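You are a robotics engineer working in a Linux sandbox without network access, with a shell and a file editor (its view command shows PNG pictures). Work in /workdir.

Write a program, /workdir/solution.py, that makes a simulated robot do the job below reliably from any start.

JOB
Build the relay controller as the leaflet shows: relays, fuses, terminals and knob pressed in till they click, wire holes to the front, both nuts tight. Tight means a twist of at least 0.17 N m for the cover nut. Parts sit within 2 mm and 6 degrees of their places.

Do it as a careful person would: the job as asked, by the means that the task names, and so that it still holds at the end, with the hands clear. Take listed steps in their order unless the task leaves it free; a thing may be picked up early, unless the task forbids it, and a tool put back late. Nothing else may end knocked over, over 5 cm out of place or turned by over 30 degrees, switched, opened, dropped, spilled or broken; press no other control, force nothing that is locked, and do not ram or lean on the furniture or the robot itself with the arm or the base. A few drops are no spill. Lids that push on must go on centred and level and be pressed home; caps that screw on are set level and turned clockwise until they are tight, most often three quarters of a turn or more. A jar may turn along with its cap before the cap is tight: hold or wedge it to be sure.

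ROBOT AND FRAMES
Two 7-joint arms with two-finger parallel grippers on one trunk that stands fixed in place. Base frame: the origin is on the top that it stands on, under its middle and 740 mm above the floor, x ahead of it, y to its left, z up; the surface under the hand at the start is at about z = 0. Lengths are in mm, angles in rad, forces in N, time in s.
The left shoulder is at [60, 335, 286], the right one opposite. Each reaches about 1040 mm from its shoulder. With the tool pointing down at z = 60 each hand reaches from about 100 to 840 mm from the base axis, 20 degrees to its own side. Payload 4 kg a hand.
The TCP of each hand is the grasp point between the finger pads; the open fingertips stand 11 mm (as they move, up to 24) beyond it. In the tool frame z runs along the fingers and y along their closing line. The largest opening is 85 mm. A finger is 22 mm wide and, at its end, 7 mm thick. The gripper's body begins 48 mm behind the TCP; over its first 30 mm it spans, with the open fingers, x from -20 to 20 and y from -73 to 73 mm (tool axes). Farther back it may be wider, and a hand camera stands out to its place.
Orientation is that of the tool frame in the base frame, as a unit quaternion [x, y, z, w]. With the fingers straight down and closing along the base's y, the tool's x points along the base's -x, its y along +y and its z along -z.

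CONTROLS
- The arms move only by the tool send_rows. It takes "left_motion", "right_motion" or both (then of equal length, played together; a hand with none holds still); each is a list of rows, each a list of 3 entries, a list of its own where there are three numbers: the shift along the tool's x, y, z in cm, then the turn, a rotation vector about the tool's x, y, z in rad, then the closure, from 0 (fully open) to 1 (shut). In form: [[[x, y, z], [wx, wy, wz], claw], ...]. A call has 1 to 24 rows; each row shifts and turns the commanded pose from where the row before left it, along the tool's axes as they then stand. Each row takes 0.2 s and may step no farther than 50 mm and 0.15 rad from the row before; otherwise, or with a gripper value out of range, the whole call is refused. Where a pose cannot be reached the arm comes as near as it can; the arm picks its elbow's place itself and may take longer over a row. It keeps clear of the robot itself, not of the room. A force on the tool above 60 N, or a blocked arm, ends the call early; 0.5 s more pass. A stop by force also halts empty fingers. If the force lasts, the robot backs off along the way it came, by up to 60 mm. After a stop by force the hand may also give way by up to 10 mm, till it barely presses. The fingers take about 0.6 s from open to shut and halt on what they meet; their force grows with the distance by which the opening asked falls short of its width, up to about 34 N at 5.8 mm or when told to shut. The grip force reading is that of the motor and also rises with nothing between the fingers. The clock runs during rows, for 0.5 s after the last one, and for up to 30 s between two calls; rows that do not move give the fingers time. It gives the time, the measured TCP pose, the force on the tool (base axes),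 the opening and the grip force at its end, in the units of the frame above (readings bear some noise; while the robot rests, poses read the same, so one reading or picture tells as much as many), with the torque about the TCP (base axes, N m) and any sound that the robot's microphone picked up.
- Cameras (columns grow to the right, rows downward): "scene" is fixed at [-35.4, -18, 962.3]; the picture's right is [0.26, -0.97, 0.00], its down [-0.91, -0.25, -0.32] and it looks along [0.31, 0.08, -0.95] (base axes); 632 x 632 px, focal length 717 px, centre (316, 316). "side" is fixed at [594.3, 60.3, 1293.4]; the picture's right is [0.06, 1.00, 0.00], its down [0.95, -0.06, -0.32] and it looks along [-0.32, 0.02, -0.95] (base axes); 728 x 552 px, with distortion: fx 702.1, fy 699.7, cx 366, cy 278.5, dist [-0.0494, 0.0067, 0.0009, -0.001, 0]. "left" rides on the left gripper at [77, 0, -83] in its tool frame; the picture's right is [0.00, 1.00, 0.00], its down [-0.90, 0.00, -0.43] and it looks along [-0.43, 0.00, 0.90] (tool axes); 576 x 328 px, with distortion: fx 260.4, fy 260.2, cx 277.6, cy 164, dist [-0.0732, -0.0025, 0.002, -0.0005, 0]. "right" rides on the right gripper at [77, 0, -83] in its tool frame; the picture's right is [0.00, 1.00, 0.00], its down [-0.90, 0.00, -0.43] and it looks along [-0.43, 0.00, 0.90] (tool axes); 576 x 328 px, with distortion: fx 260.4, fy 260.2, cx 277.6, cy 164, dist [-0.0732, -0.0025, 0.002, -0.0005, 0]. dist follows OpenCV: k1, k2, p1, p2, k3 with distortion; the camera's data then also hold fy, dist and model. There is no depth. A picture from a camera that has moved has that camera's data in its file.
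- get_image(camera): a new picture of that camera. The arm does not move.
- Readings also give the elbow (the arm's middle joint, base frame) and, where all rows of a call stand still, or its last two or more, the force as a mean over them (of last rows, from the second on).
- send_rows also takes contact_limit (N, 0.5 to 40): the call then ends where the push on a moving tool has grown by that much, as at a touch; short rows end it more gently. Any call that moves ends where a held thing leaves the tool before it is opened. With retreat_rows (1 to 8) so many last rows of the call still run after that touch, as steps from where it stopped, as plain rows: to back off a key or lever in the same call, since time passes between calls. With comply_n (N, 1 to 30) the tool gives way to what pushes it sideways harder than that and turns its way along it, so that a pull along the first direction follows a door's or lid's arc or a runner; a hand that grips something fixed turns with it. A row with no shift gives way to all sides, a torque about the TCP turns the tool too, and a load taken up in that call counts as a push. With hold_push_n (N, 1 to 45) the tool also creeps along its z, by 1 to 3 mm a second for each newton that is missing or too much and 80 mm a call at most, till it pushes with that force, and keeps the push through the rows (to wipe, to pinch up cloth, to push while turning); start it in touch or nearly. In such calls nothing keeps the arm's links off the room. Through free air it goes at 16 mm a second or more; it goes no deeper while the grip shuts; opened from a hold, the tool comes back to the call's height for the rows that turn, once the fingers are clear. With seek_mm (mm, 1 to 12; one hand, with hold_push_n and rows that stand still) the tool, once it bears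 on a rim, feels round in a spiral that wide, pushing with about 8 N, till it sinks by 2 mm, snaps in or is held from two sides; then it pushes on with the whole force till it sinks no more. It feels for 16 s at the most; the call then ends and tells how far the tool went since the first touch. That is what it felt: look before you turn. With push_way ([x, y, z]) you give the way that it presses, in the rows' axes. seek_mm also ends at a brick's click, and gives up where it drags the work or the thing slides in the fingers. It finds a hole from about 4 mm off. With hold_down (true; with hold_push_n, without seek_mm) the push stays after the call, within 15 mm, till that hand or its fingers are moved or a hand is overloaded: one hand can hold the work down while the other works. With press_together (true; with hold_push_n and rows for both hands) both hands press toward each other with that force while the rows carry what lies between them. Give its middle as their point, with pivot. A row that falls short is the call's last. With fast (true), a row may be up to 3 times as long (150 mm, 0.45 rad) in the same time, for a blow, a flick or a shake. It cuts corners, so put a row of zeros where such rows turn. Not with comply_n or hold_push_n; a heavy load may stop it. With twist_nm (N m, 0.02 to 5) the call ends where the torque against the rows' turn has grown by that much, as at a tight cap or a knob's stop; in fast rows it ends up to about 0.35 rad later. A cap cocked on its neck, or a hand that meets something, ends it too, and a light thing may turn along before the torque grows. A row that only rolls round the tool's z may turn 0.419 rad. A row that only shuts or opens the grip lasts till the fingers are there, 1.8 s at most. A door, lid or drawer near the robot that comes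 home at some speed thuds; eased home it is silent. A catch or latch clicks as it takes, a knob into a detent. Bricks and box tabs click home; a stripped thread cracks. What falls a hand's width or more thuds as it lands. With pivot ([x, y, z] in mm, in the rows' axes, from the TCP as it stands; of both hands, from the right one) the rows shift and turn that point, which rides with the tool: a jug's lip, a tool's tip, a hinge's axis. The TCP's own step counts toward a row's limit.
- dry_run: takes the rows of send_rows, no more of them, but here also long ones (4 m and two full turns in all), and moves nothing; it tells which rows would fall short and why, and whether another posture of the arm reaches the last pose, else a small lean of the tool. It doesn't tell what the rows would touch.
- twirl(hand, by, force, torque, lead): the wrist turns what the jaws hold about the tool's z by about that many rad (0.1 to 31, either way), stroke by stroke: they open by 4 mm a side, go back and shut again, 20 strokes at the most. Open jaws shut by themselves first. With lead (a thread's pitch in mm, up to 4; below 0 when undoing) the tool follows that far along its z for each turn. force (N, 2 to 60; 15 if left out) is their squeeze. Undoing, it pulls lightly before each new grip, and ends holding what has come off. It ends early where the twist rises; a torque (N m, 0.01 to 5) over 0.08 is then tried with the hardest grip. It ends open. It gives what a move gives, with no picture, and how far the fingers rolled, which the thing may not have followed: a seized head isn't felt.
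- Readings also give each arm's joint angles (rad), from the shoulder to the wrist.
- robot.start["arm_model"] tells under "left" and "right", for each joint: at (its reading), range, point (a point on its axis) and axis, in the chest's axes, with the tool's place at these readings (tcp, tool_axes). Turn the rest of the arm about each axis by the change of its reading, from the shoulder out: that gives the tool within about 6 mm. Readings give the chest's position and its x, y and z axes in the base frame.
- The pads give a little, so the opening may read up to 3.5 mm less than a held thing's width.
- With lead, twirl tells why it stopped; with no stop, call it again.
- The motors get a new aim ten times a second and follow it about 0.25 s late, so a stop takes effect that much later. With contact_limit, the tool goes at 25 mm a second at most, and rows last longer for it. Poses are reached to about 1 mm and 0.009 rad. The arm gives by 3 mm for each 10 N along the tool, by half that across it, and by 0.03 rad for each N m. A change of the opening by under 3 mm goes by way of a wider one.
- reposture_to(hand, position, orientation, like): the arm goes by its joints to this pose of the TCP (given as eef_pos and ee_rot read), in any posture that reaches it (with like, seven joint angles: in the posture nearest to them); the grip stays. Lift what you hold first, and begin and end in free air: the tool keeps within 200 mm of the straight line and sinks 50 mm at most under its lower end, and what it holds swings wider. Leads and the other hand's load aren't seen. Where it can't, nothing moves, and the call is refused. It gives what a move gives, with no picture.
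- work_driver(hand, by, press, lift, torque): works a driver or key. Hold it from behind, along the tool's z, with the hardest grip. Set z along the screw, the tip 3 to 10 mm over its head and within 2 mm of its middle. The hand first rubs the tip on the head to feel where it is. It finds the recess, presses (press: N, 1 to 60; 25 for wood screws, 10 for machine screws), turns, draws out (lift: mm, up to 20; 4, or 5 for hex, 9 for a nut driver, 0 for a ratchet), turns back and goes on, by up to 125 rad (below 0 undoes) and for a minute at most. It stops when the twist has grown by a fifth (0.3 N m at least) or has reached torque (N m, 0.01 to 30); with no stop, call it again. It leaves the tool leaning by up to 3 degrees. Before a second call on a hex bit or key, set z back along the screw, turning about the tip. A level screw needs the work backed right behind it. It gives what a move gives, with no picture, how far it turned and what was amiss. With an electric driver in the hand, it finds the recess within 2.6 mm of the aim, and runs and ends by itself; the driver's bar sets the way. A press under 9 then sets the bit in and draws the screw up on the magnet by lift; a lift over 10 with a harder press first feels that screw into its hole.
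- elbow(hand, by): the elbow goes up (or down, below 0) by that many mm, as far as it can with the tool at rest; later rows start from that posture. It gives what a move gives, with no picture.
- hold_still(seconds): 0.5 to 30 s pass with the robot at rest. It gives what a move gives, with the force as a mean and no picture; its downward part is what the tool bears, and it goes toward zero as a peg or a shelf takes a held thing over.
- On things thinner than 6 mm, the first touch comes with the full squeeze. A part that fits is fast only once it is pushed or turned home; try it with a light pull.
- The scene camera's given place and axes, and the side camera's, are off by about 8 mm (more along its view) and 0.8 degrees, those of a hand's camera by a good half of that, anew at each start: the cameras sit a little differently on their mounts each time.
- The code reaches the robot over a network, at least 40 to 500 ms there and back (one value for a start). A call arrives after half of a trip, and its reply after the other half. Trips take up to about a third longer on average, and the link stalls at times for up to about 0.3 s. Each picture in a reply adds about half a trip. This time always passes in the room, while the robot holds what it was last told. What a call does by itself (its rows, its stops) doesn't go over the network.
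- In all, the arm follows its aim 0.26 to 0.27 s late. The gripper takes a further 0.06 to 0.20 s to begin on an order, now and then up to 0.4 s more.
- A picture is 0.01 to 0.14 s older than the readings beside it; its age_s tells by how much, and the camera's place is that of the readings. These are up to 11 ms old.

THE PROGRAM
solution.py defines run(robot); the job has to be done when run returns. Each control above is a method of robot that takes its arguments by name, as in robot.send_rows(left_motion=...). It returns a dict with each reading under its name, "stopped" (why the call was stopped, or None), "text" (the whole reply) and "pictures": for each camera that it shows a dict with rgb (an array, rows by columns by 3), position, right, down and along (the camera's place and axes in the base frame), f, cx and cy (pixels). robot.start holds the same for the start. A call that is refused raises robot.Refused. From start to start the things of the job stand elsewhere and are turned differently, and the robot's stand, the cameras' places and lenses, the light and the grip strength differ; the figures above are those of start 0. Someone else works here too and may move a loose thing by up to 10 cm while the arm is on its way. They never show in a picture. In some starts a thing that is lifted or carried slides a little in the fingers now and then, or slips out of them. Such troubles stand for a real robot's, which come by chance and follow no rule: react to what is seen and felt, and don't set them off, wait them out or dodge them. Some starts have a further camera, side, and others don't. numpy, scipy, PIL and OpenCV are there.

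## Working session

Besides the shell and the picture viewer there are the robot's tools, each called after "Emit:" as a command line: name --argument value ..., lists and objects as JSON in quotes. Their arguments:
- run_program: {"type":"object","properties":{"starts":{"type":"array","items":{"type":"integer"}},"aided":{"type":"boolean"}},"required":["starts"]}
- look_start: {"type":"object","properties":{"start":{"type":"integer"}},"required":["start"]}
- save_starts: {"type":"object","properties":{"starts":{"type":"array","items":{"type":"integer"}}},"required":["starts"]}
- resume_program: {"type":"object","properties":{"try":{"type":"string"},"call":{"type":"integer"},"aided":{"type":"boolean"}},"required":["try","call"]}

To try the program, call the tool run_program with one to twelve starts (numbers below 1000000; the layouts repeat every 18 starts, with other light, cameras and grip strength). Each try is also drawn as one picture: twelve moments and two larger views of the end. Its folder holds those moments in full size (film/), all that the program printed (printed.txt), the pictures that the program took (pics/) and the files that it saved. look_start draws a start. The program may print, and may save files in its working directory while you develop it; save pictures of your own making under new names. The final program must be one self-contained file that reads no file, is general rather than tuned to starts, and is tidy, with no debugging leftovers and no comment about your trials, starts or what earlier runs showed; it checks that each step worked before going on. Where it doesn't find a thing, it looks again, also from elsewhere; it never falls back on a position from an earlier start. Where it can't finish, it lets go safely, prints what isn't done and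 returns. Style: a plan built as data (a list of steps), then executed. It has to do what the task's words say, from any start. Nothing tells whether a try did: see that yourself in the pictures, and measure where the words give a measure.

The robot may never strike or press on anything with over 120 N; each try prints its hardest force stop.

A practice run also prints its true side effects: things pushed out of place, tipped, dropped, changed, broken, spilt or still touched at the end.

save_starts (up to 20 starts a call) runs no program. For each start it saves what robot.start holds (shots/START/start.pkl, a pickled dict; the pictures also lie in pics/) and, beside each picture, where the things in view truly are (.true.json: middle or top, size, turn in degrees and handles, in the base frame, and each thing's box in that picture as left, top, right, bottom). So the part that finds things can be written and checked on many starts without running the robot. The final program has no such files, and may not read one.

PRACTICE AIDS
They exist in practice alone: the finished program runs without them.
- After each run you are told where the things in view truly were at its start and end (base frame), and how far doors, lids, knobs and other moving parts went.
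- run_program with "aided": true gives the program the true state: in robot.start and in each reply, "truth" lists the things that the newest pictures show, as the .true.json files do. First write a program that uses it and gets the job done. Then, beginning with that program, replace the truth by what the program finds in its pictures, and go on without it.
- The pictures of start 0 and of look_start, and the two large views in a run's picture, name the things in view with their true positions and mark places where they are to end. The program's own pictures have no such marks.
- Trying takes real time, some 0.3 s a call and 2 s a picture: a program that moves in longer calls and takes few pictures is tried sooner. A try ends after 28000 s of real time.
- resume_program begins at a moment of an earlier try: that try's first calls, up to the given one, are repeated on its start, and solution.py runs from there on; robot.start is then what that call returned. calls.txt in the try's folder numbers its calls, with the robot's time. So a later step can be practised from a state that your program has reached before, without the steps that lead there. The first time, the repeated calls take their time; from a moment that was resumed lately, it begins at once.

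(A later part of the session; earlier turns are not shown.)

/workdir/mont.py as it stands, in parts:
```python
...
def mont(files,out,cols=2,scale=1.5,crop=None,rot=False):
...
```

```bash
cd /workdir; ls; cat explore_base.py; cat src/v0.py; ls runs
```

```text
dev.py
dims2.py
dims3.py
dims4.py
explore_base.py
mont.py
pics
runs
shots
solution.py
src
start0
survey_dims.py
tmp
truth_tab.py
import numpy as np, pickle, time
from scipy.spatial.transform import Rotation as Rot
np.set_printoptions(precision=3,suppress=True,linewidth=170)
def down(yaw=0.0, pitch=0.0, roll=0.0):
    return Rot.from_euler('z', yaw, degrees=True) * Rot.from_quat([0,1,0,0]) * Rot.from_euler('y', pitch, degrees=True)* Rot.from_euler('x', roll, degrees=True)
LOG=[]
class Arm:
    def __init__(s, robot, side):
        s.r=robot; s.side=side; s.last=robot.start; s.claw=0.0
    def pose(s):
        return np.array(s.last[s.side+'_eef_pos']), Rot.from_quat(s.last[s.side+'_ee_rot'])
    def rows(s,rows,tag='',**kw):
        s.last=s.r.send_rows(**{s.side+'_motion':rows},**kw)
        s.show(tag)
    def show(s,tag):
        l=s.last;S=s.side
        extra=[x for x in l['text'].split('\n') if not x.startswith(('t:','left_','right_','chest','left joints','right joints'))]
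        print(S[0],tag,'->',l[S+'_eef_pos'],l[S+'_ee_rot'],'F',l[S+'_contact_force'],'w',l[S+'_grip_width'],l[S+'_grip_force'],l['stopped'],'t',l['t'],extra,[k for k in l if not k.startswith(('left_','right_','chest')) and k not in('t','stopped','text','pictures','truth')])
    def go(s,p,R,step=40,**kw):
        p=np.array(p,float)
        p0,R0=s.pose()
        rv=(R0.inv()*R).as_rotvec()
        n=int(max(1,np.ceil(np.linalg.norm(p-p0)/step),np.ceil(np.linalg.norm(rv)/0.14)))
        rows=[];Rc=R0
        for i in range(n):
            rows.append([(Rc.inv().apply((p-p0)/n)/10).tolist(),(rv/n).tolist(),s.claw])
            Rc=Rc*Rot.from_rotvec(rv/n)
        for i in range(0,n,24):
            s.rows(rows[i:i+24],'go %s'%p,**kw)
    def grip(s,c,n=1):
        s.claw=c;s.rows([[[0,0,0],[0,0,0],c]]*n,'grip %.2f'%c)
    def look(s,tag):
        r=s.r.get_image(camera=s.side)
        p=r['pictures'][s.side]
        print('  look',len(LOG),tag,p['position'],p['along'],p['right'])
        LOG.append((tag,s.side,dict(r),dict(s.last)))
    def view(s,target,dist,yaw,pitch,tag):
        R=down(yaw,pitch)
        cam=np.array(target)-dist*R.apply([-0.43,0,0.903])
        s.go(cam-R.apply([77,0,-83]),R);s.look(tag)
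def save(): pickle.dump(LOG,open('log.pkl','wb'))
import cv2
import numpy as np
from scipy.spatial.transform import Rotation
X,Y,Z=np.eye(3)
import os
GAM=float(os.environ.get('GAM',2.2))
def turn(v): return Rotation.from_rotvec(v).as_matrix()
def frame(p=(0,0,0),R=np.eye(3)):
    T=np.eye(4);T[:3,:3]=R;T[:3,3]=p;return T
def apply(T,P): return P@T[:3,:3].T+T[:3,3]
inv=np.linalg.inv
def unit(v): return v/np.maximum(np.linalg.norm(v,axis=-1,keepdims=True),1e-9)
class Shape:
    def __init__(s,step=2.0):
        s.step=step;s.rows=[];s.boxes=[];s.rods=[]
    def line(s,a,b,na,nb,flat=False):
        a,b=np.array(a,float),np.array(b,float);L=np.linalg.norm(b-a)
        n=max(1,int((L-2.13)/s.step))
        for t in (1.0+(np.arange(n)+.5)/n*(L-2))/L:
            s.rows.append([*(a+t*(b-a)),*((b-a)/L),*na,*nb,flat])
    def box(s,x,y,dx,dy,z0,z1,foot=True):
        s.boxes.append([[x-dx/2,y-dy/2,z0],[x+dx/2,y+dy/2,z1]])
        c=np.array([x,y,0.])
        for n,h,t,w in((X,dx,Y,dy),(-X,dx,Y,dy),(Y,dy,X,dx),(-Y,dy,X,dx)):
            m=c+n*h/2
            s.line(m-t*w/2+z1*Z,m+t*w/2+z1*Z,Z,n)
            if foot: s.line(m-t*w/2+z0*Z,m+t*w/2+z0*Z,-Z,n)
        if z1-z0>5:
          for a in(1,-1):
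            for b in(1,-1):
                m=c+a*X*dx/2+b*Y*dy/2;s.line(m+z0*Z,m+z1*Z,a*X,b*Y)
    def patch(s,x,y,dx,dy,z):
        c=np.array([x,y,z])
        for n,h,t,w in((X,dx,Y,dy),(-X,dx,Y,dy),(Y,dy,X,dx),(-Y,dy,X,dx)):
            m=c+n*h/2;s.line(m-t*w/2,m+t*w/2,Z,n,True)
    def ring(s,x,y,r,z,up=Z,flat=True,n=16):
        for a in np.arange(n)*2*np.pi/n:
            o=np.array([np.cos(a),np.sin(a),0]);s.rows.append([*(np.array([x,y,z])+r*o),*np.cross(Z,o),*up,*o,flat])
    def rod(s,x,y,r,z0,z1,n=16):
        s.rods.append([x,y,r,z0,z1]);s.ring(x,y,r,z1,Z,False,n);s.ring(x,y,r,z0,-Z,False,n)
    def points(s,eye):
        A=np.array(s.rows,float);ex=[A]
        for x,y,r,z0,z1 in s.rods:
            d=eye[:2]-[x,y];a=np.arctan2(d[1],d[0]);h=np.arccos(min(1,r/np.linalg.norm(d)))
            n=max(1,int((z1-z0-1.13)/s.step))
            for b in(a+h,a-h):
                o=np.array([np.cos(b),np.sin(b),0])
                ex.append([[x+r*o[0],y+r*o[1],z,0,0,1,np.cos(a),np.sin(a),0,*o,1] for z in z0+(np.arange(n)+.5)/n*(z1-z0)])
        return np.vstack(ex)
    def hides(s,eye,P):
        D=eye-P;L=np.linalg.norm(D,axis=1,keepdims=True);D=D/L;hid=np.zeros(len(P),bool)
        if s.boxes:
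            B=np.array(s.boxes);iD=1/np.where(abs(D)<1e-9,1e-9,D)
            a=(B[:,None,0]+.05-P)*iD;b=(B[:,None,1]-.05-P)*iD
            lo=np.minimum(a,b).max(2);hi=np.maximum(a,b).min(2)
            hid|=((hi>np.maximum(lo,0)+.1)).any(0)
        for x,y,r,z0,z1 in s.rods:
            o=P[:,:2]-[x,y];a=(D[:,:2]**2).sum(1)+1e-12;b=(o*D[:,:2]).sum(1);c=(o*o).sum(1)-(r-.05)**2
            q=np.sqrt(np.maximum(b*b-a*c,0));za=(z0+.05-P[:,2])/D[:,2];zb=(z1-.05-P[:,2])/D[:,2]
            hid|=np.minimum((-b+q)/a,np.maximum(za,zb))>np.maximum(np.maximum((-b-q)/a,np.minimum(za,zb)),0)+.1
        return hid
class View:
    def __init__(s,p,width=85):
        s.rgb=p['rgb'];s.img=cv2.GaussianBlur((s.rgb.astype(np.float32)/255)**GAM,(0,0),.6)
        u,_,v=np.linalg.svd(np.array([p['right'],p['down'],p['along']],float).T)
        s.given=frame(p['position'],u@v);s.fix=np.eye(4)
        s.f=np.array([p['f'],p.get('fy',p['f'])]);s.pp=np.array([p['cx'],p['cy']],float);s.d=np.array(p.get('dist',[0]*5),float)
        s.free=np.ones(s.rgb.shape[:2],np.uint8);s.free[:3]=0;s.free[-3:]=0;s.free[:,:3]=0;s.free[:,-3:]=0
        cv2.fillPoly(s.free,[np.array([[158,204],[190,204],[192,250],[165,328],[0,328],[0,310],[30,280],[95,268]]),np.array([[358,204],[392,204],[460,268],[520,280],[560,328],[385,328],[358,250]])],0)
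    @property
    def pose(s): return s.given@s.fix
    def proj(s,P):
        T=s.pose;q=(P-T[:3,3])@T[:3,:3]
        x=q[...,0]/q[...,2];y=q[...,1]/q[...,2]
        k1,k2,p1,p2,k3=s.d;r=np.minimum(x*x+y*y,3);g=1+r*(k1+r*(k2+r*k3))
        return np.stack([x*g+2*p1*x*y+p2*(r+2*x*x),y*g+p1*(r+2*y*y)+2*p2*x*y],-1)*s.f+s.pp
def measure(v,sh,T,reach):
    eye=apply(inv(T),v.pose[:3,3]);A=sh.points(eye);P=A[:,:3];d=unit(eye-P)
    fa=(d*A[:,6:9]).sum(1);fb=(d*A[:,9:12]).sum(1);flat=A[:,12]>0
    ok=np.where(flat,fa>.15,(np.maximum(fa,fb)>.15)&((np.minimum(fa,fb)<.0)|(np.minimum(fa,fb)>.2)))&~sh.hides(eye,P)
    W=apply(T,P);uv=v.proj(W);h,w=v.free.shape
    ij=np.clip(np.round(uv),0,[w-1,h-1]).astype(int);ok&=v.free[ij[:,1],ij[:,0]]>0
    idx=np.flatnonzero(ok)
    if not len(idx): return idx,np.zeros((0,2)),np.zeros((0,2)),np.zeros(0)
    A=A[idx];W=W[idx];uv=uv[idx]
    t=unit(v.proj(W+.1*A[:,3:6]@T[:3,:3].T)-uv);n=t[:,::-1]*[1,-1]
    o=np.arange(-reach-1,reach+1.01,.5)
    G=(uv[:,None]+n[:,None]*o[None,:,None]).astype(np.float32)
    prof=sum(cv2.remap(v.img,G[...,0]+np.float32(k*t[:,:1]),G[...,1]+np.float32(k*t[:,1:]),cv2.INTER_CUBIC) for k in(-.7,.7))/2
    m=np.linalg.norm(prof[:,2:]-prof[:,:-2],axis=2);o=o[1:-1]
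    pg=255*np.maximum(prof,0)**(1/GAM);mg=np.linalg.norm(pg[:,2:]-pg[:,:-2],axis=2)
    pk=(m[:,1:-1]>=m[:,2:])&(m[:,1:-1]>m[:,:-2])
    sc=pk*mg[:,1:-1]*np.exp(-.5*(o[1:-1]/(.7*reach))**2)
    k=sc.argmax(1)+1;i=np.arange(len(k));a,b,c=m[i,k-1],m[i,k],m[i,k+1]
    off=o[k]+.25*(a-c)/np.minimum(a-2*b+c,-1e-9)
    wt=np.where(sc.max(1)>0,np.clip((mg[i,k]-4)/20,0,1),0);off=np.where(wt>0,off,0)
    return idx,uv+n*off[:,None],n,wt
def draw(v,items,scale=3):
    im=cv2.resize(v.rgb,None,fx=scale,fy=scale,interpolation=cv2.INTER_CUBIC)
    for sh,T in items:
        idx,q,n,w=measure(v,sh,T,2)
        uv=v.proj(apply(T,sh.points(apply(inv(T),v.pose[:3,3]))[idx,:3]))
        for p in uv: cv2.circle(im,tuple(np.round(((p+.5)*scale-.5)*16).astype(int).tolist()),14,(255,255,0),-1,cv2.LINE_AA,4)
    return im
002_start4
003_start0
004_start15
005_start4
005_start5
006_start18
006_start19
006_start20
006_start21
006_start22
006_start23
006_start24
006_start25
006_start26
```

```bash
cd /workdir; cat survey_dims.py; cat mont.py; cat truth_tab.py; cat dev.py; cat solution.py | tail -50
```

```text
import sys;sys.path.insert(0,'src')
from v0 import *
import pickle
from mont import mont
np.set_printoptions(precision=2,suppress=True,linewidth=170)
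def views(run):
    L=pickle.load(open(f'runs/{run}/log.pkl','rb'))
    V=[]
    for tag,side,r,last in L:
        v=View(r['pictures'][side]);v.side=side;v.tag=tag;v.last=last;V.append(v)
    return V
def bundle(bodies,V,reaches,fixes,free_cam=True,prior=None,verbose=True):
    """bodies: dict(name=[builder,dims,T,viewidx,dofmask,freedims])"""
    for reach in reaches:
        cols={};N=0
        for sd in fixes: cols[sd]=N;N+=6
        cols['pp']=N;N+=2
        for nm,b in bodies.items(): cols[nm]=N;N+=6+len(b[5])
        H=np.zeros((N,N));g=np.zeros(N);res=[]
        for nm,(bld,dims,T,vi,mask,fd) in bodies.items():
            sh=bld(dims);shs=[bld({**dims,k:dims[k]+1e-3}) for k in fd]
            for i in vi:
                v=V[i];v.fix=fixes[v.side]
                idx,q,n,w=measure(v,sh,T,reach)
                if not len(idx): continue
                C=v.pose;eye=apply(inv(T),C[:3,3]);A=sh.points(eye);P=apply(T,A[idx,:3]);uv=v.proj(P)
                r=((uv-q)*n).sum(1)
                G=np.stack([((v.proj(P+.01*e)-uv)*n).sum(1)/.01 for e in np.eye(3)],1)
                J=np.zeros((len(r),N));c=cols[v.side]
                J[:,c:c+3]=-np.cross(P-C[:3,3],G)@C[:3,:3];J[:,c+3:c+6]=-G@C[:3,:3]
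                J[:,cols['pp']:cols['pp']+2]=n
                c=cols[nm];J[:,c:c+3]=np.cross(P-T[:3,3],G);J[:,c+3:c+6]=G;J[:,c:c+6]*=mask
                for k,s2 in enumerate(shs):
                    A2=s2.points(eye)
                    if len(A2)==len(A): J[:,c+6+k]=(((A2[idx,:3]-A[idx,:3])@T[:3,:3].T)*G).sum(1)/1e-3
                s=max(.3,reach/4);w=w/(1+(r/s)**2)
                H+=J.T@(J*w[:,None]);g+=J.T@(w*r);res.append((nm,i,np.median(abs(r[w>.02])) if (w>.02).any() else -1))
        H+=np.eye(N)*1e-2
        c=cols['pp'];H[c,c]+=1e9;H[c+1,c+1]+=1e9
        if not free_cam:
            for sd in fixes: c=cols[sd];H[c:c+6,c:c+6]+=np.eye(6)*1e14
        d=-np.linalg.solve(H,g)
        for sd in fixes: c=cols[sd];fixes[sd]=fixes[sd]@frame(d[c+3:c+6],turn(d[c:c+3]))
        for nm,b in bodies.items():
            c=cols[nm];b[2]=frame(b[2][:3,3]+d[c+3:c+6],turn(d[c:c+3])@b[2][:3,:3])
            for k,key in enumerate(b[5]): b[1][key]+=d[c+6+k]
    if verbose:
        for sd in fixes: print(sd,fixes[sd][:3,3],Rotation.from_matrix(fixes[sd][:3,:3]).as_rotvec(degrees=True))
        for nm,b in bodies.items():
            print(nm,b[2][:3,3],Rotation.from_matrix(b[2][:3,:3]).as_rotvec(degrees=True),{k:round(float(b[1][k]),2) for k in b[5]})
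            print('    res',' '.join('%d:%.2f'%(i,r) for n_,i,r in res if n_==nm))
    for v in V: v.fix=fixes.get(v.side,np.eye(4))
def plate(d):
    s=Shape();s.patch(0,0,d['L'],d['W'],0)
    for a in(1,-1):
        s.rod(d['fx'],a*d['fy'],d['pr'],0,d['ph']);s.rod(d['bx'],a*d['by'],d['pr'],0,d['ph']);s.rod(d['sx'],a*d['sy'],d['sr'],0,d['sh'])
    s.line((d['stx'],-d['sty'],0),(d['stx'],d['sty'],0),Z,X,True)
    for a in(1,-1): s.line((-60,a*d['sty'],0),(d['stx'],a*d['sty'],0),Z,a*Y,True)
    return s
def pad(d):
    s=Shape();s.patch(0,0,d['L'],d['W'],0)
    for y in(60,0,-60): s.box(60,y,d['rx'],d['ry'],0,d['rh'])
    for y in(60,0): s.box(0,y,d['fx'],d['fy'],0,d['fh']);s.box(-60,y,d['gx'],d['gy'],0,d['gh'])
    s.box(-60,-60,d['gx'],d['sy'],0,d['gh'])
    return s
FLAT=np.array([0,0,1,1,1,1.]);ALL=np.ones(6)
if __name__=='__main__':
    V=views('004_start15')
    pd=dict(L=117,W=175,fx=-37,fy=62,bx=37,by=53,pr=2,ph=16,sx=0,sy=68,sr=2.5,sh=68,stx=-55,sty=30)
    qd=dict(L=180,W=190,rx=16,ry=20,rh=29,fx=9,fy=20,fh=25,gx=14,gy=28,gh=26,sy=17)
    B={'plate':[plate,pd,frame((330,-30,12)),[0]+list(range(23,30)),FLAT,[]],'pad':[pad,qd,frame((350,-245,14)),list(range(40,46))+[0],FLAT,[]]}
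    fx={'right':np.eye(4)}
    bundle(B,V,[8,8,6,5,4,3],fx)
    B['plate'][5]=list(pd);B['pad'][5]=list(qd)
    bundle(B,V,[5,5,4,4,3,3,3,2,2,2,2,2,2],fx)
    mont([draw(V[i],[(b[0](b[1]),b[2]) for b in B.values()])[60:860,300:1400] for i in(23,25,40,43)],'tmp/m.png',2,.85)
    pickle.dump((fx,{k:(b[1],b[2]) for k,b in B.items()}),open('tmp/b15.pkl','wb'))
import sys
from PIL import Image, ImageDraw
def mont(files,out,cols=2,scale=1.5,crop=None,rot=False):
    ims=[]
    for f in files:
        im=Image.open(f).convert('RGB') if isinstance(f,str) else Image.fromarray(f)
        if crop: im=im.crop(crop)
        if rot: im=im.rotate(180)
        im=im.resize((int(im.width*scale),int(im.height*scale)),Image.BICUBIC)
        if isinstance(f,str): ImageDraw.Draw(im).text((3,3),f.split('/')[-1],fill=(255,255,0))
        ims.append(im)
    w=max(i.width for i in ims);h=max(i.height for i in ims)
    W=Image.new('RGB',(w*cols,h*((len(ims)+cols-1)//cols)))
    for i,im in enumerate(ims): W.paste(im,((i%cols)*w,(i//cols)*h))
    W.save(out)
if __name__=='__main__':
    run=sys.argv[1]; cols=int(sys.argv[2]); sc=float(sys.argv[3])
    import glob
    fs=[]
    for n in sys.argv[4:]:
        fs+=sorted(glob.glob(f'runs/{run}*/pics/{int(n):03d}_*.png'))
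    mont(fs,'tmp/m.png',cols,sc)
import json,glob,sys,pickle
def truth(i):
    out={}
    for f in sorted(glob.glob(f'shots/{i}/pics/*.true.json')):
        for t in json.load(open(f))['things']:
            out[(t['name'],tuple(t['centre']))]=t
    return list(out.values())
if __name__=='__main__':
  for i in map(int,sys.argv[1:]):
    T=truth(i)
    print('---',i)
    by={}
    for t in T: by.setdefault(t['name'],[]).append(t)
    for n in sorted(by):
        print('  ',n,' | '.join('%d,%d,%d y%d t%d'%(*t['centre'],t['yaw'],t['tilt']) for t in by[n]))
import pickle,numpy as np,cv2,json,glob
from PIL import Image
from scipy.spatial.transform import Rotation as Rot
np.set_printoptions(precision=3,suppress=True,linewidth=170)
class Cam:
    def __init__(s,p):
        s.rgb=p['rgb'];s.c=np.array(p['position'],float)
        R=np.array([p['right'],p['down'],p['along']],float).T
        u,_,v=np.linalg.svd(R);s.R=u@v
        s.f=np.array([p['f'],p.get('fy',p['f'])]);s.pp=np.array([p['cx'],p['cy']]);s.d=np.array(p.get('dist',[0]*5),float)
    def proj(s,P):
        q=(P-s.c)@s.R
        x=q[...,0]/q[...,2];y=q[...,1]/q[...,2]
        k1,k2,p1,p2,k3=s.d;r=x*x+y*y;g=1+r*(k1+r*(k2+r*k3))
        return np.stack([x*g+2*p1*x*y+p2*(r+2*x*x),y*g+p1*(r+2*y*y)+2*p2*x*y],-1)*s.f+s.pp
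def load(run,n):
    f=sorted(glob.glob(f'runs/{run}*/pics/{n:03d}_*.png'))[0]
    p=json.load(open(f[:-4]+'.json'));p['rgb']=np.array(Image.open(f).convert('RGB'));return p
def rect(cam,x0,x1,y0,y1,z,s,grid=10):
    # natural view: up=+x, right=-y
    X,Y=np.meshgrid(np.arange(x1,x0,-1/s),np.arange(y1,y0,-1/s),indexing='ij')
    uv=cam.proj(np.stack([X,Y,X*0+z],-1)).astype(np.float32)
    im=cv2.remap(cam.rgb,uv[...,0],uv[...,1],cv2.INTER_CUBIC)
    for x in range(int(np.ceil(x0/grid))*grid,int(x1),grid):
        r=int((x1-x)*s);cv2.line(im,(0,r),(8,r),(255,255,0));cv2.putText(im,str(x),(10,r+4),0,.35,(255,255,0))
    for y in range(int(np.ceil(y0/grid))*grid,int(y1),grid):
        r=int((y1-y)*s);cv2.line(im,(r,0),(r,8),(255,255,0));cv2.putText(im,str(y),(r-10,20),0,.35,(255,255,0))
    return im
def down(yaw=0.0, pitch=0.0, roll=0.0):
    return Rot.from_euler('z', yaw, degrees=True) * Rot.from_quat([0,1,0,0]) * Rot.from_euler('y', pitch, degrees=True)* Rot.from_euler('x', roll, degrees=True)
LOG=[]
class Arm:
    def __init__(s, robot, side):
        s.r=robot; s.side=side; s.last=robot.start; s.claw=0.0
    def pose(s):
        return np.array(s.last[s.side+'_eef_pos']), Rot.from_quat(s.last[s.side+'_ee_rot'])
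    def rows(s,rows,tag='',**kw):
        s.last=s.r.send_rows(**{s.side+'_motion':rows},**kw)
        s.show(tag)
    def show(s,tag):
        l=s.last;S=s.side
        extra=[x for x in l['text'].split('\n') if not x.startswith(('t:','left_','right_','chest','left joints','right joints'))]
        print(S[0],tag,'->',l[S+'_eef_pos'],l[S+'_ee_rot'],'F',l[S+'_contact_force'],'w',l[S+'_grip_width'],l[S+'_grip_force'],l['stopped'],'t',l['t'],extra,[k for k in l if not k.startswith(('left_','right_','chest')) and k not in('t','stopped','text','pictures','truth')])
    def go(s,p,R,step=40,**kw):
        p=np.array(p,float)
        p0,R0=s.pose()
        rv=(R0.inv()*R).as_rotvec()
        n=int(max(1,np.ceil(np.linalg.norm(p-p0)/step),np.ceil(np.linalg.norm(rv)/0.14)))
        rows=[];Rc=R0
        for i in range(n):
            rows.append([(Rc.inv().apply((p-p0)/n)/10).tolist(),(rv/n).tolist(),s.claw])
            Rc=Rc*Rot.from_rotvec(rv/n)
        for i in range(0,n,24):
            s.rows(rows[i:i+24],'go %s'%p,**kw)
    def grip(s,c,n=1):
        s.claw=c;s.rows([[[0,0,0],[0,0,0],c]]*n,'grip %.2f'%c)
    def look(s,tag):
        r=s.r.get_image(camera=s.side)
        p=r['pictures'][s.side]
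        print('  look',len(LOG),tag,p['position'],p['along'],p['right'])
        LOG.append((tag,s.side,dict(r),dict(s.last)))
    def view(s,target,dist,yaw,pitch,tag):
        R=down(yaw,pitch)
        cam=np.array(target)-dist*R.apply([-0.43,0,0.903])
        s.go(cam-R.apply([77,0,-83]),R);s.look(tag)
def save(): pickle.dump(LOG,open('log.pkl','wb'))
def nadir(a,c,yaw=0,tag='survey'):
    R=down(yaw,25.4)
    a.go(np.array(c)-R.apply([77,0,-83]),R,step=48);a.look(tag)
def run(robot):
    L=Arm(robot,'left');R=Arm(robot,'right')
    R.go([430,-300,330],down(0,25),step=48)
    nadir(L,[480,280,400]);nadir(L,[260,280,400])
    nadir(R,[480,-240,400]);nadir(R,[260,-240,400])
    L.go([330,380,330],down(0,25),step=48)
    nadir(R,[260,20,400]);nadir(R,[450,20,400])
    LOG.append(('truth',robot.start.get('truth')))
    save()
```

View /workdir/start0/pics/000_scene.png

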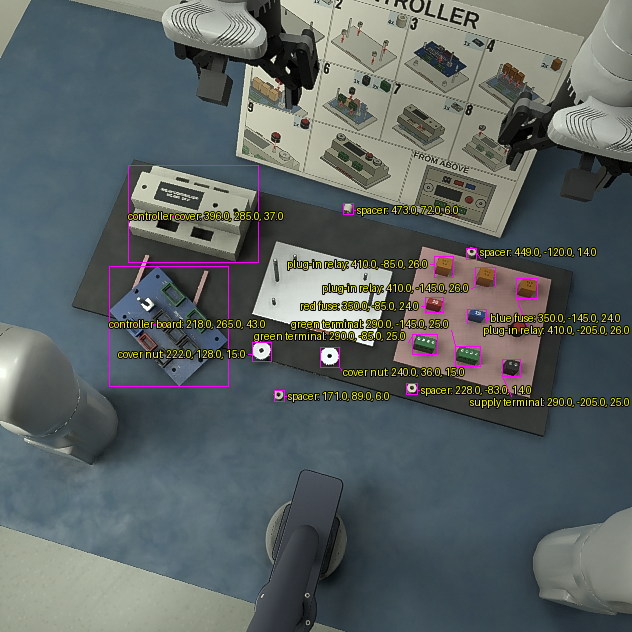

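```bash
cd /workdir; python3 mont.py 006_start19 2 1.2 1 2 3 4 5 6; ls runs/006_start19/pics; python3 truth_tab.py 0 1 2 3 4 5 6 7 8 9 10 11 12 13 14 15 16 17 | grep -v -E "relay|fuse|terminal"
```

```text
000_left.json
000_left.png
000_right.json
000_right.png
000_scene.json
000_scene.png
000_side.json
000_side.png
003_left.json
003_left.png
006_left.json
006_left.png
008_right.json
008_right.png
011_right.json
011_right.png
014_right.json
014_right.png
017_right.json
017_right.png
--- 0
   controller board 218,265,43 y60 t11
   controller cover 396,285,37 y-90 t0
   cover nut 222,128,15 y-169 t0 | 240,36,15 y-90 t0
   spacer 473,72,6 y-90 t90 | 228,-83,14 y159 t0 | 449,-120,14 y155 t0 | 171,89,6 y-34 t0
--- 1
   controller board 221,287,43 y96 t16
   controller cover 407,317,37 y-91 t0
   cover nut 240,104,15 y-90 t0 | 240,36,15 y-90 t0
   spacer 171,-41,6 y8 t0 | 447,-241,14 y-6 t0 | 454,-128,14 y-17 t0 | 174,156,6 y103 t0
--- 2
   controller board 204,240,41 y-175 t10
   controller cover 396,185,37 y-90 t0
   cover nut 229,83,15 y44 t0 | 240,-64,15 y-90 t0
   spacer 410,-25,14 y78 t0 | 179,-167,6 y143 t0 | 471,-342,6 y89 t90 | 283,82,14 y-28 t0
--- 3
   controller board 231,372,41 y-144 t6
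   controller cover 410,355,37 y-114 t0
   cover nut 240,104,15 y-90 t0 | 240,36,15 y-90 t0
   spacer 479,101,6 y61 t0 | 208,-97,6 y101 t0 | 162,240,6 y-68 t0 | 227,-69,14 y-176 t0
--- 4
   controller board 236,338,45 y-77 t6
   controller cover 401,378,37 y124 t0
   cover nut 233,171,15 y58 t0 | 240,36,15 y-90 t0
   spacer 406,182,14 y-132 t0 | 601,-182,6 y31 t0 | 156,131,6 y-145 t0 | 451,-129,14 y-61 t0
--- 5
   controller board 204,361,39 y-89 t14
   controller cover 424,282,37 y-84 t0
   cover nut 240,104,15 y-90 t0 | 240,36,15 y-90 t0
   spacer 204,-21,6 y-22 t0 | 280,216,14 y-109 t0 | 240,-57,14 y84 t0 | 160,-103,6 y-73 t0
--- 6
   controller board 182,196,37 y125 t6
   controller cover 418,225,37 y-85 t0
   cover nut 232,73,15 y15 t0 | 224,-83,15 y118 t0
   spacer 310,199,14 y150 t0 | 155,-125,6 y-154 t0 | 179,81,6 y-109 t0 | 269,-395,6 y83 t0
--- 7
   controller board 249,427,45 y-12 t0
   controller cover 396,385,37 y-90 t0
   cover nut 244,137,15 y1 t0 | 243,43,15 y66 t0
   spacer 463,-104,14 y90 t0 | 449,-149,14 y167 t0 | 221,90,14 y61 t0 | 486,7,6 y-9 t0
--- 8
   controller board 187,122,37 y-74 t10
   controller cover 396,185,37 y-90 t0
   cover nut 240,4,15 y-90 t0 | 240,-64,15 y-90 t0
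   spacer 308,199,14 y102 t0 | 474,147,6 y-26 t0 | 200,-162,6 y-26 t0 | 378,-404,6 y145 t0
--- 9
   controller board 200,168,39 y143 t8
   controller cover 396,185,37 y-90 t0
   cover nut 240,4,15 y-90 t0 | 240,-64,15 y-90 t0
   spacer 479,-170,6 y-31 t0 | 479,156,6 y31 t0 | 208,-168,6 y-90 t90 | 298,87,14 y-124 t0
--- 10
   controller board 239,311,43 y-175 t8
   controller cover 406,383,37 y-104 t0
   cover nut 240,104,15 y-90 t0 | 221,54,15 y-138 t0
   spacer 455,269,14 y40 t0 | 208,-36,6 y90 t90 | 547,-179,6 y92 t0 | 475,-181,6 y89 t0
--- 11
   controller board 210,346,40 y65 t12
   controller cover 396,285,37 y-90 t0
   cover nut 240,104,15 y-90 t0 | 240,36,15 y-90 t0
   spacer 479,23,6 y58 t0 | 478,217,6 y168 t0 | 253,-126,14 y24 t0 | 192,163,6 y-110 t0
--- 12
   controller board 169,172,34 y28 t4
   controller cover 367,216,37 y73 t0
   cover nut 240,4,15 y-90 t0 | 226,-82,15 y-168 t0
   spacer 112,-15,6 y-123 t0 | 460,-90,14 y-59 t0 | 385,-143,14 y-108 t0 | 288,-358,14 y108 t0
--- 13
   controller board 198,482,40 y117 t6
   controller cover 346,385,37 y-90 t0
   cover nut 190,204,15 y-90 t0 | 185,150,15 y-99 t0
   spacer 428,326,6 y17 t0 | 113,183,6 y148 t0 | 313,-168,14 y154 t0 | 265,-163,14 y-43 t0
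--- 14
   controller board 235,352,43 y-11 t7
   controller cover 396,285,37 y-90 t0
   cover nut 240,104,15 y-90 t0 | 240,36,15 y-90 t0
   spacer 417,17,14 y7 t0 | 434,167,14 y116 t0 | 163,177,6 y-164 t0 | 226,-119,14 y112 t0
--- 15
   controller board 248,189,45 y-53 t0
   controller cover 396,185,37 y-90 t0
   cover nut 226,-42,15 y-159 t0 | 221,-127,15 y-6 t0
   spacer 478,224,6 y93 t0 | 419,-110,14 y-142 t0 | 207,-169,6 y-6 t0 | 98,-58,6 y-23 t0
--- 16
   controller board 225,368,44 y-136 t10
   controller cover 404,374,37 y96 t0
   cover nut 228,228,15 y5 t0 | 242,65,15 y-150 t0
   spacer 183,203,6 y-162 t0 | 456,-99,14 y-174 t0 | 343,229,14 y-1 t0 | 477,-30,6 y-91 t90
--- 17
   controller board 235,216,45 y128 t0
   controller cover 396,185,37 y-90 t0
   cover nut 237,49,15 y94 t0 | 240,-64,15 y-90 t0
   spacer 456,65,14 y-138 t0 | 112,-151,6 y133 t0 | 238,-274,14 y75 t0 | 351,-362,14 y112 t0
```

View /workdir/tmp/m.png

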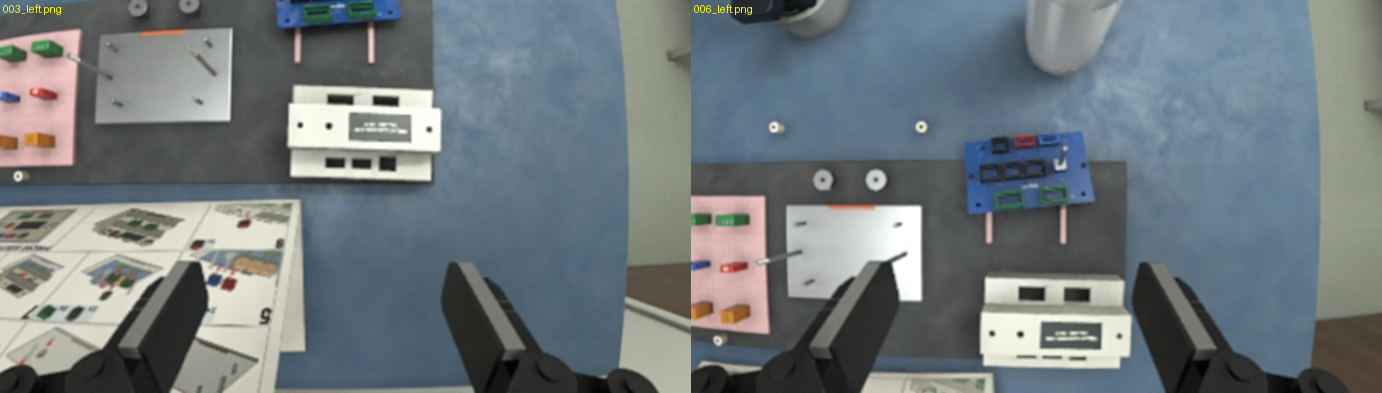

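```bash
cd /workdir; python3 -c "
from mont import mont
import glob
fs=[]
for s in range(18,27):
    g=sorted(glob.glob(f'runs/006_start{s}/pics/*.png'))[-6:]
    fs+=[g[1],g[3]]
mont(fs,'tmp/m.png',3,1.0)
"
```

```text
(no output)
```

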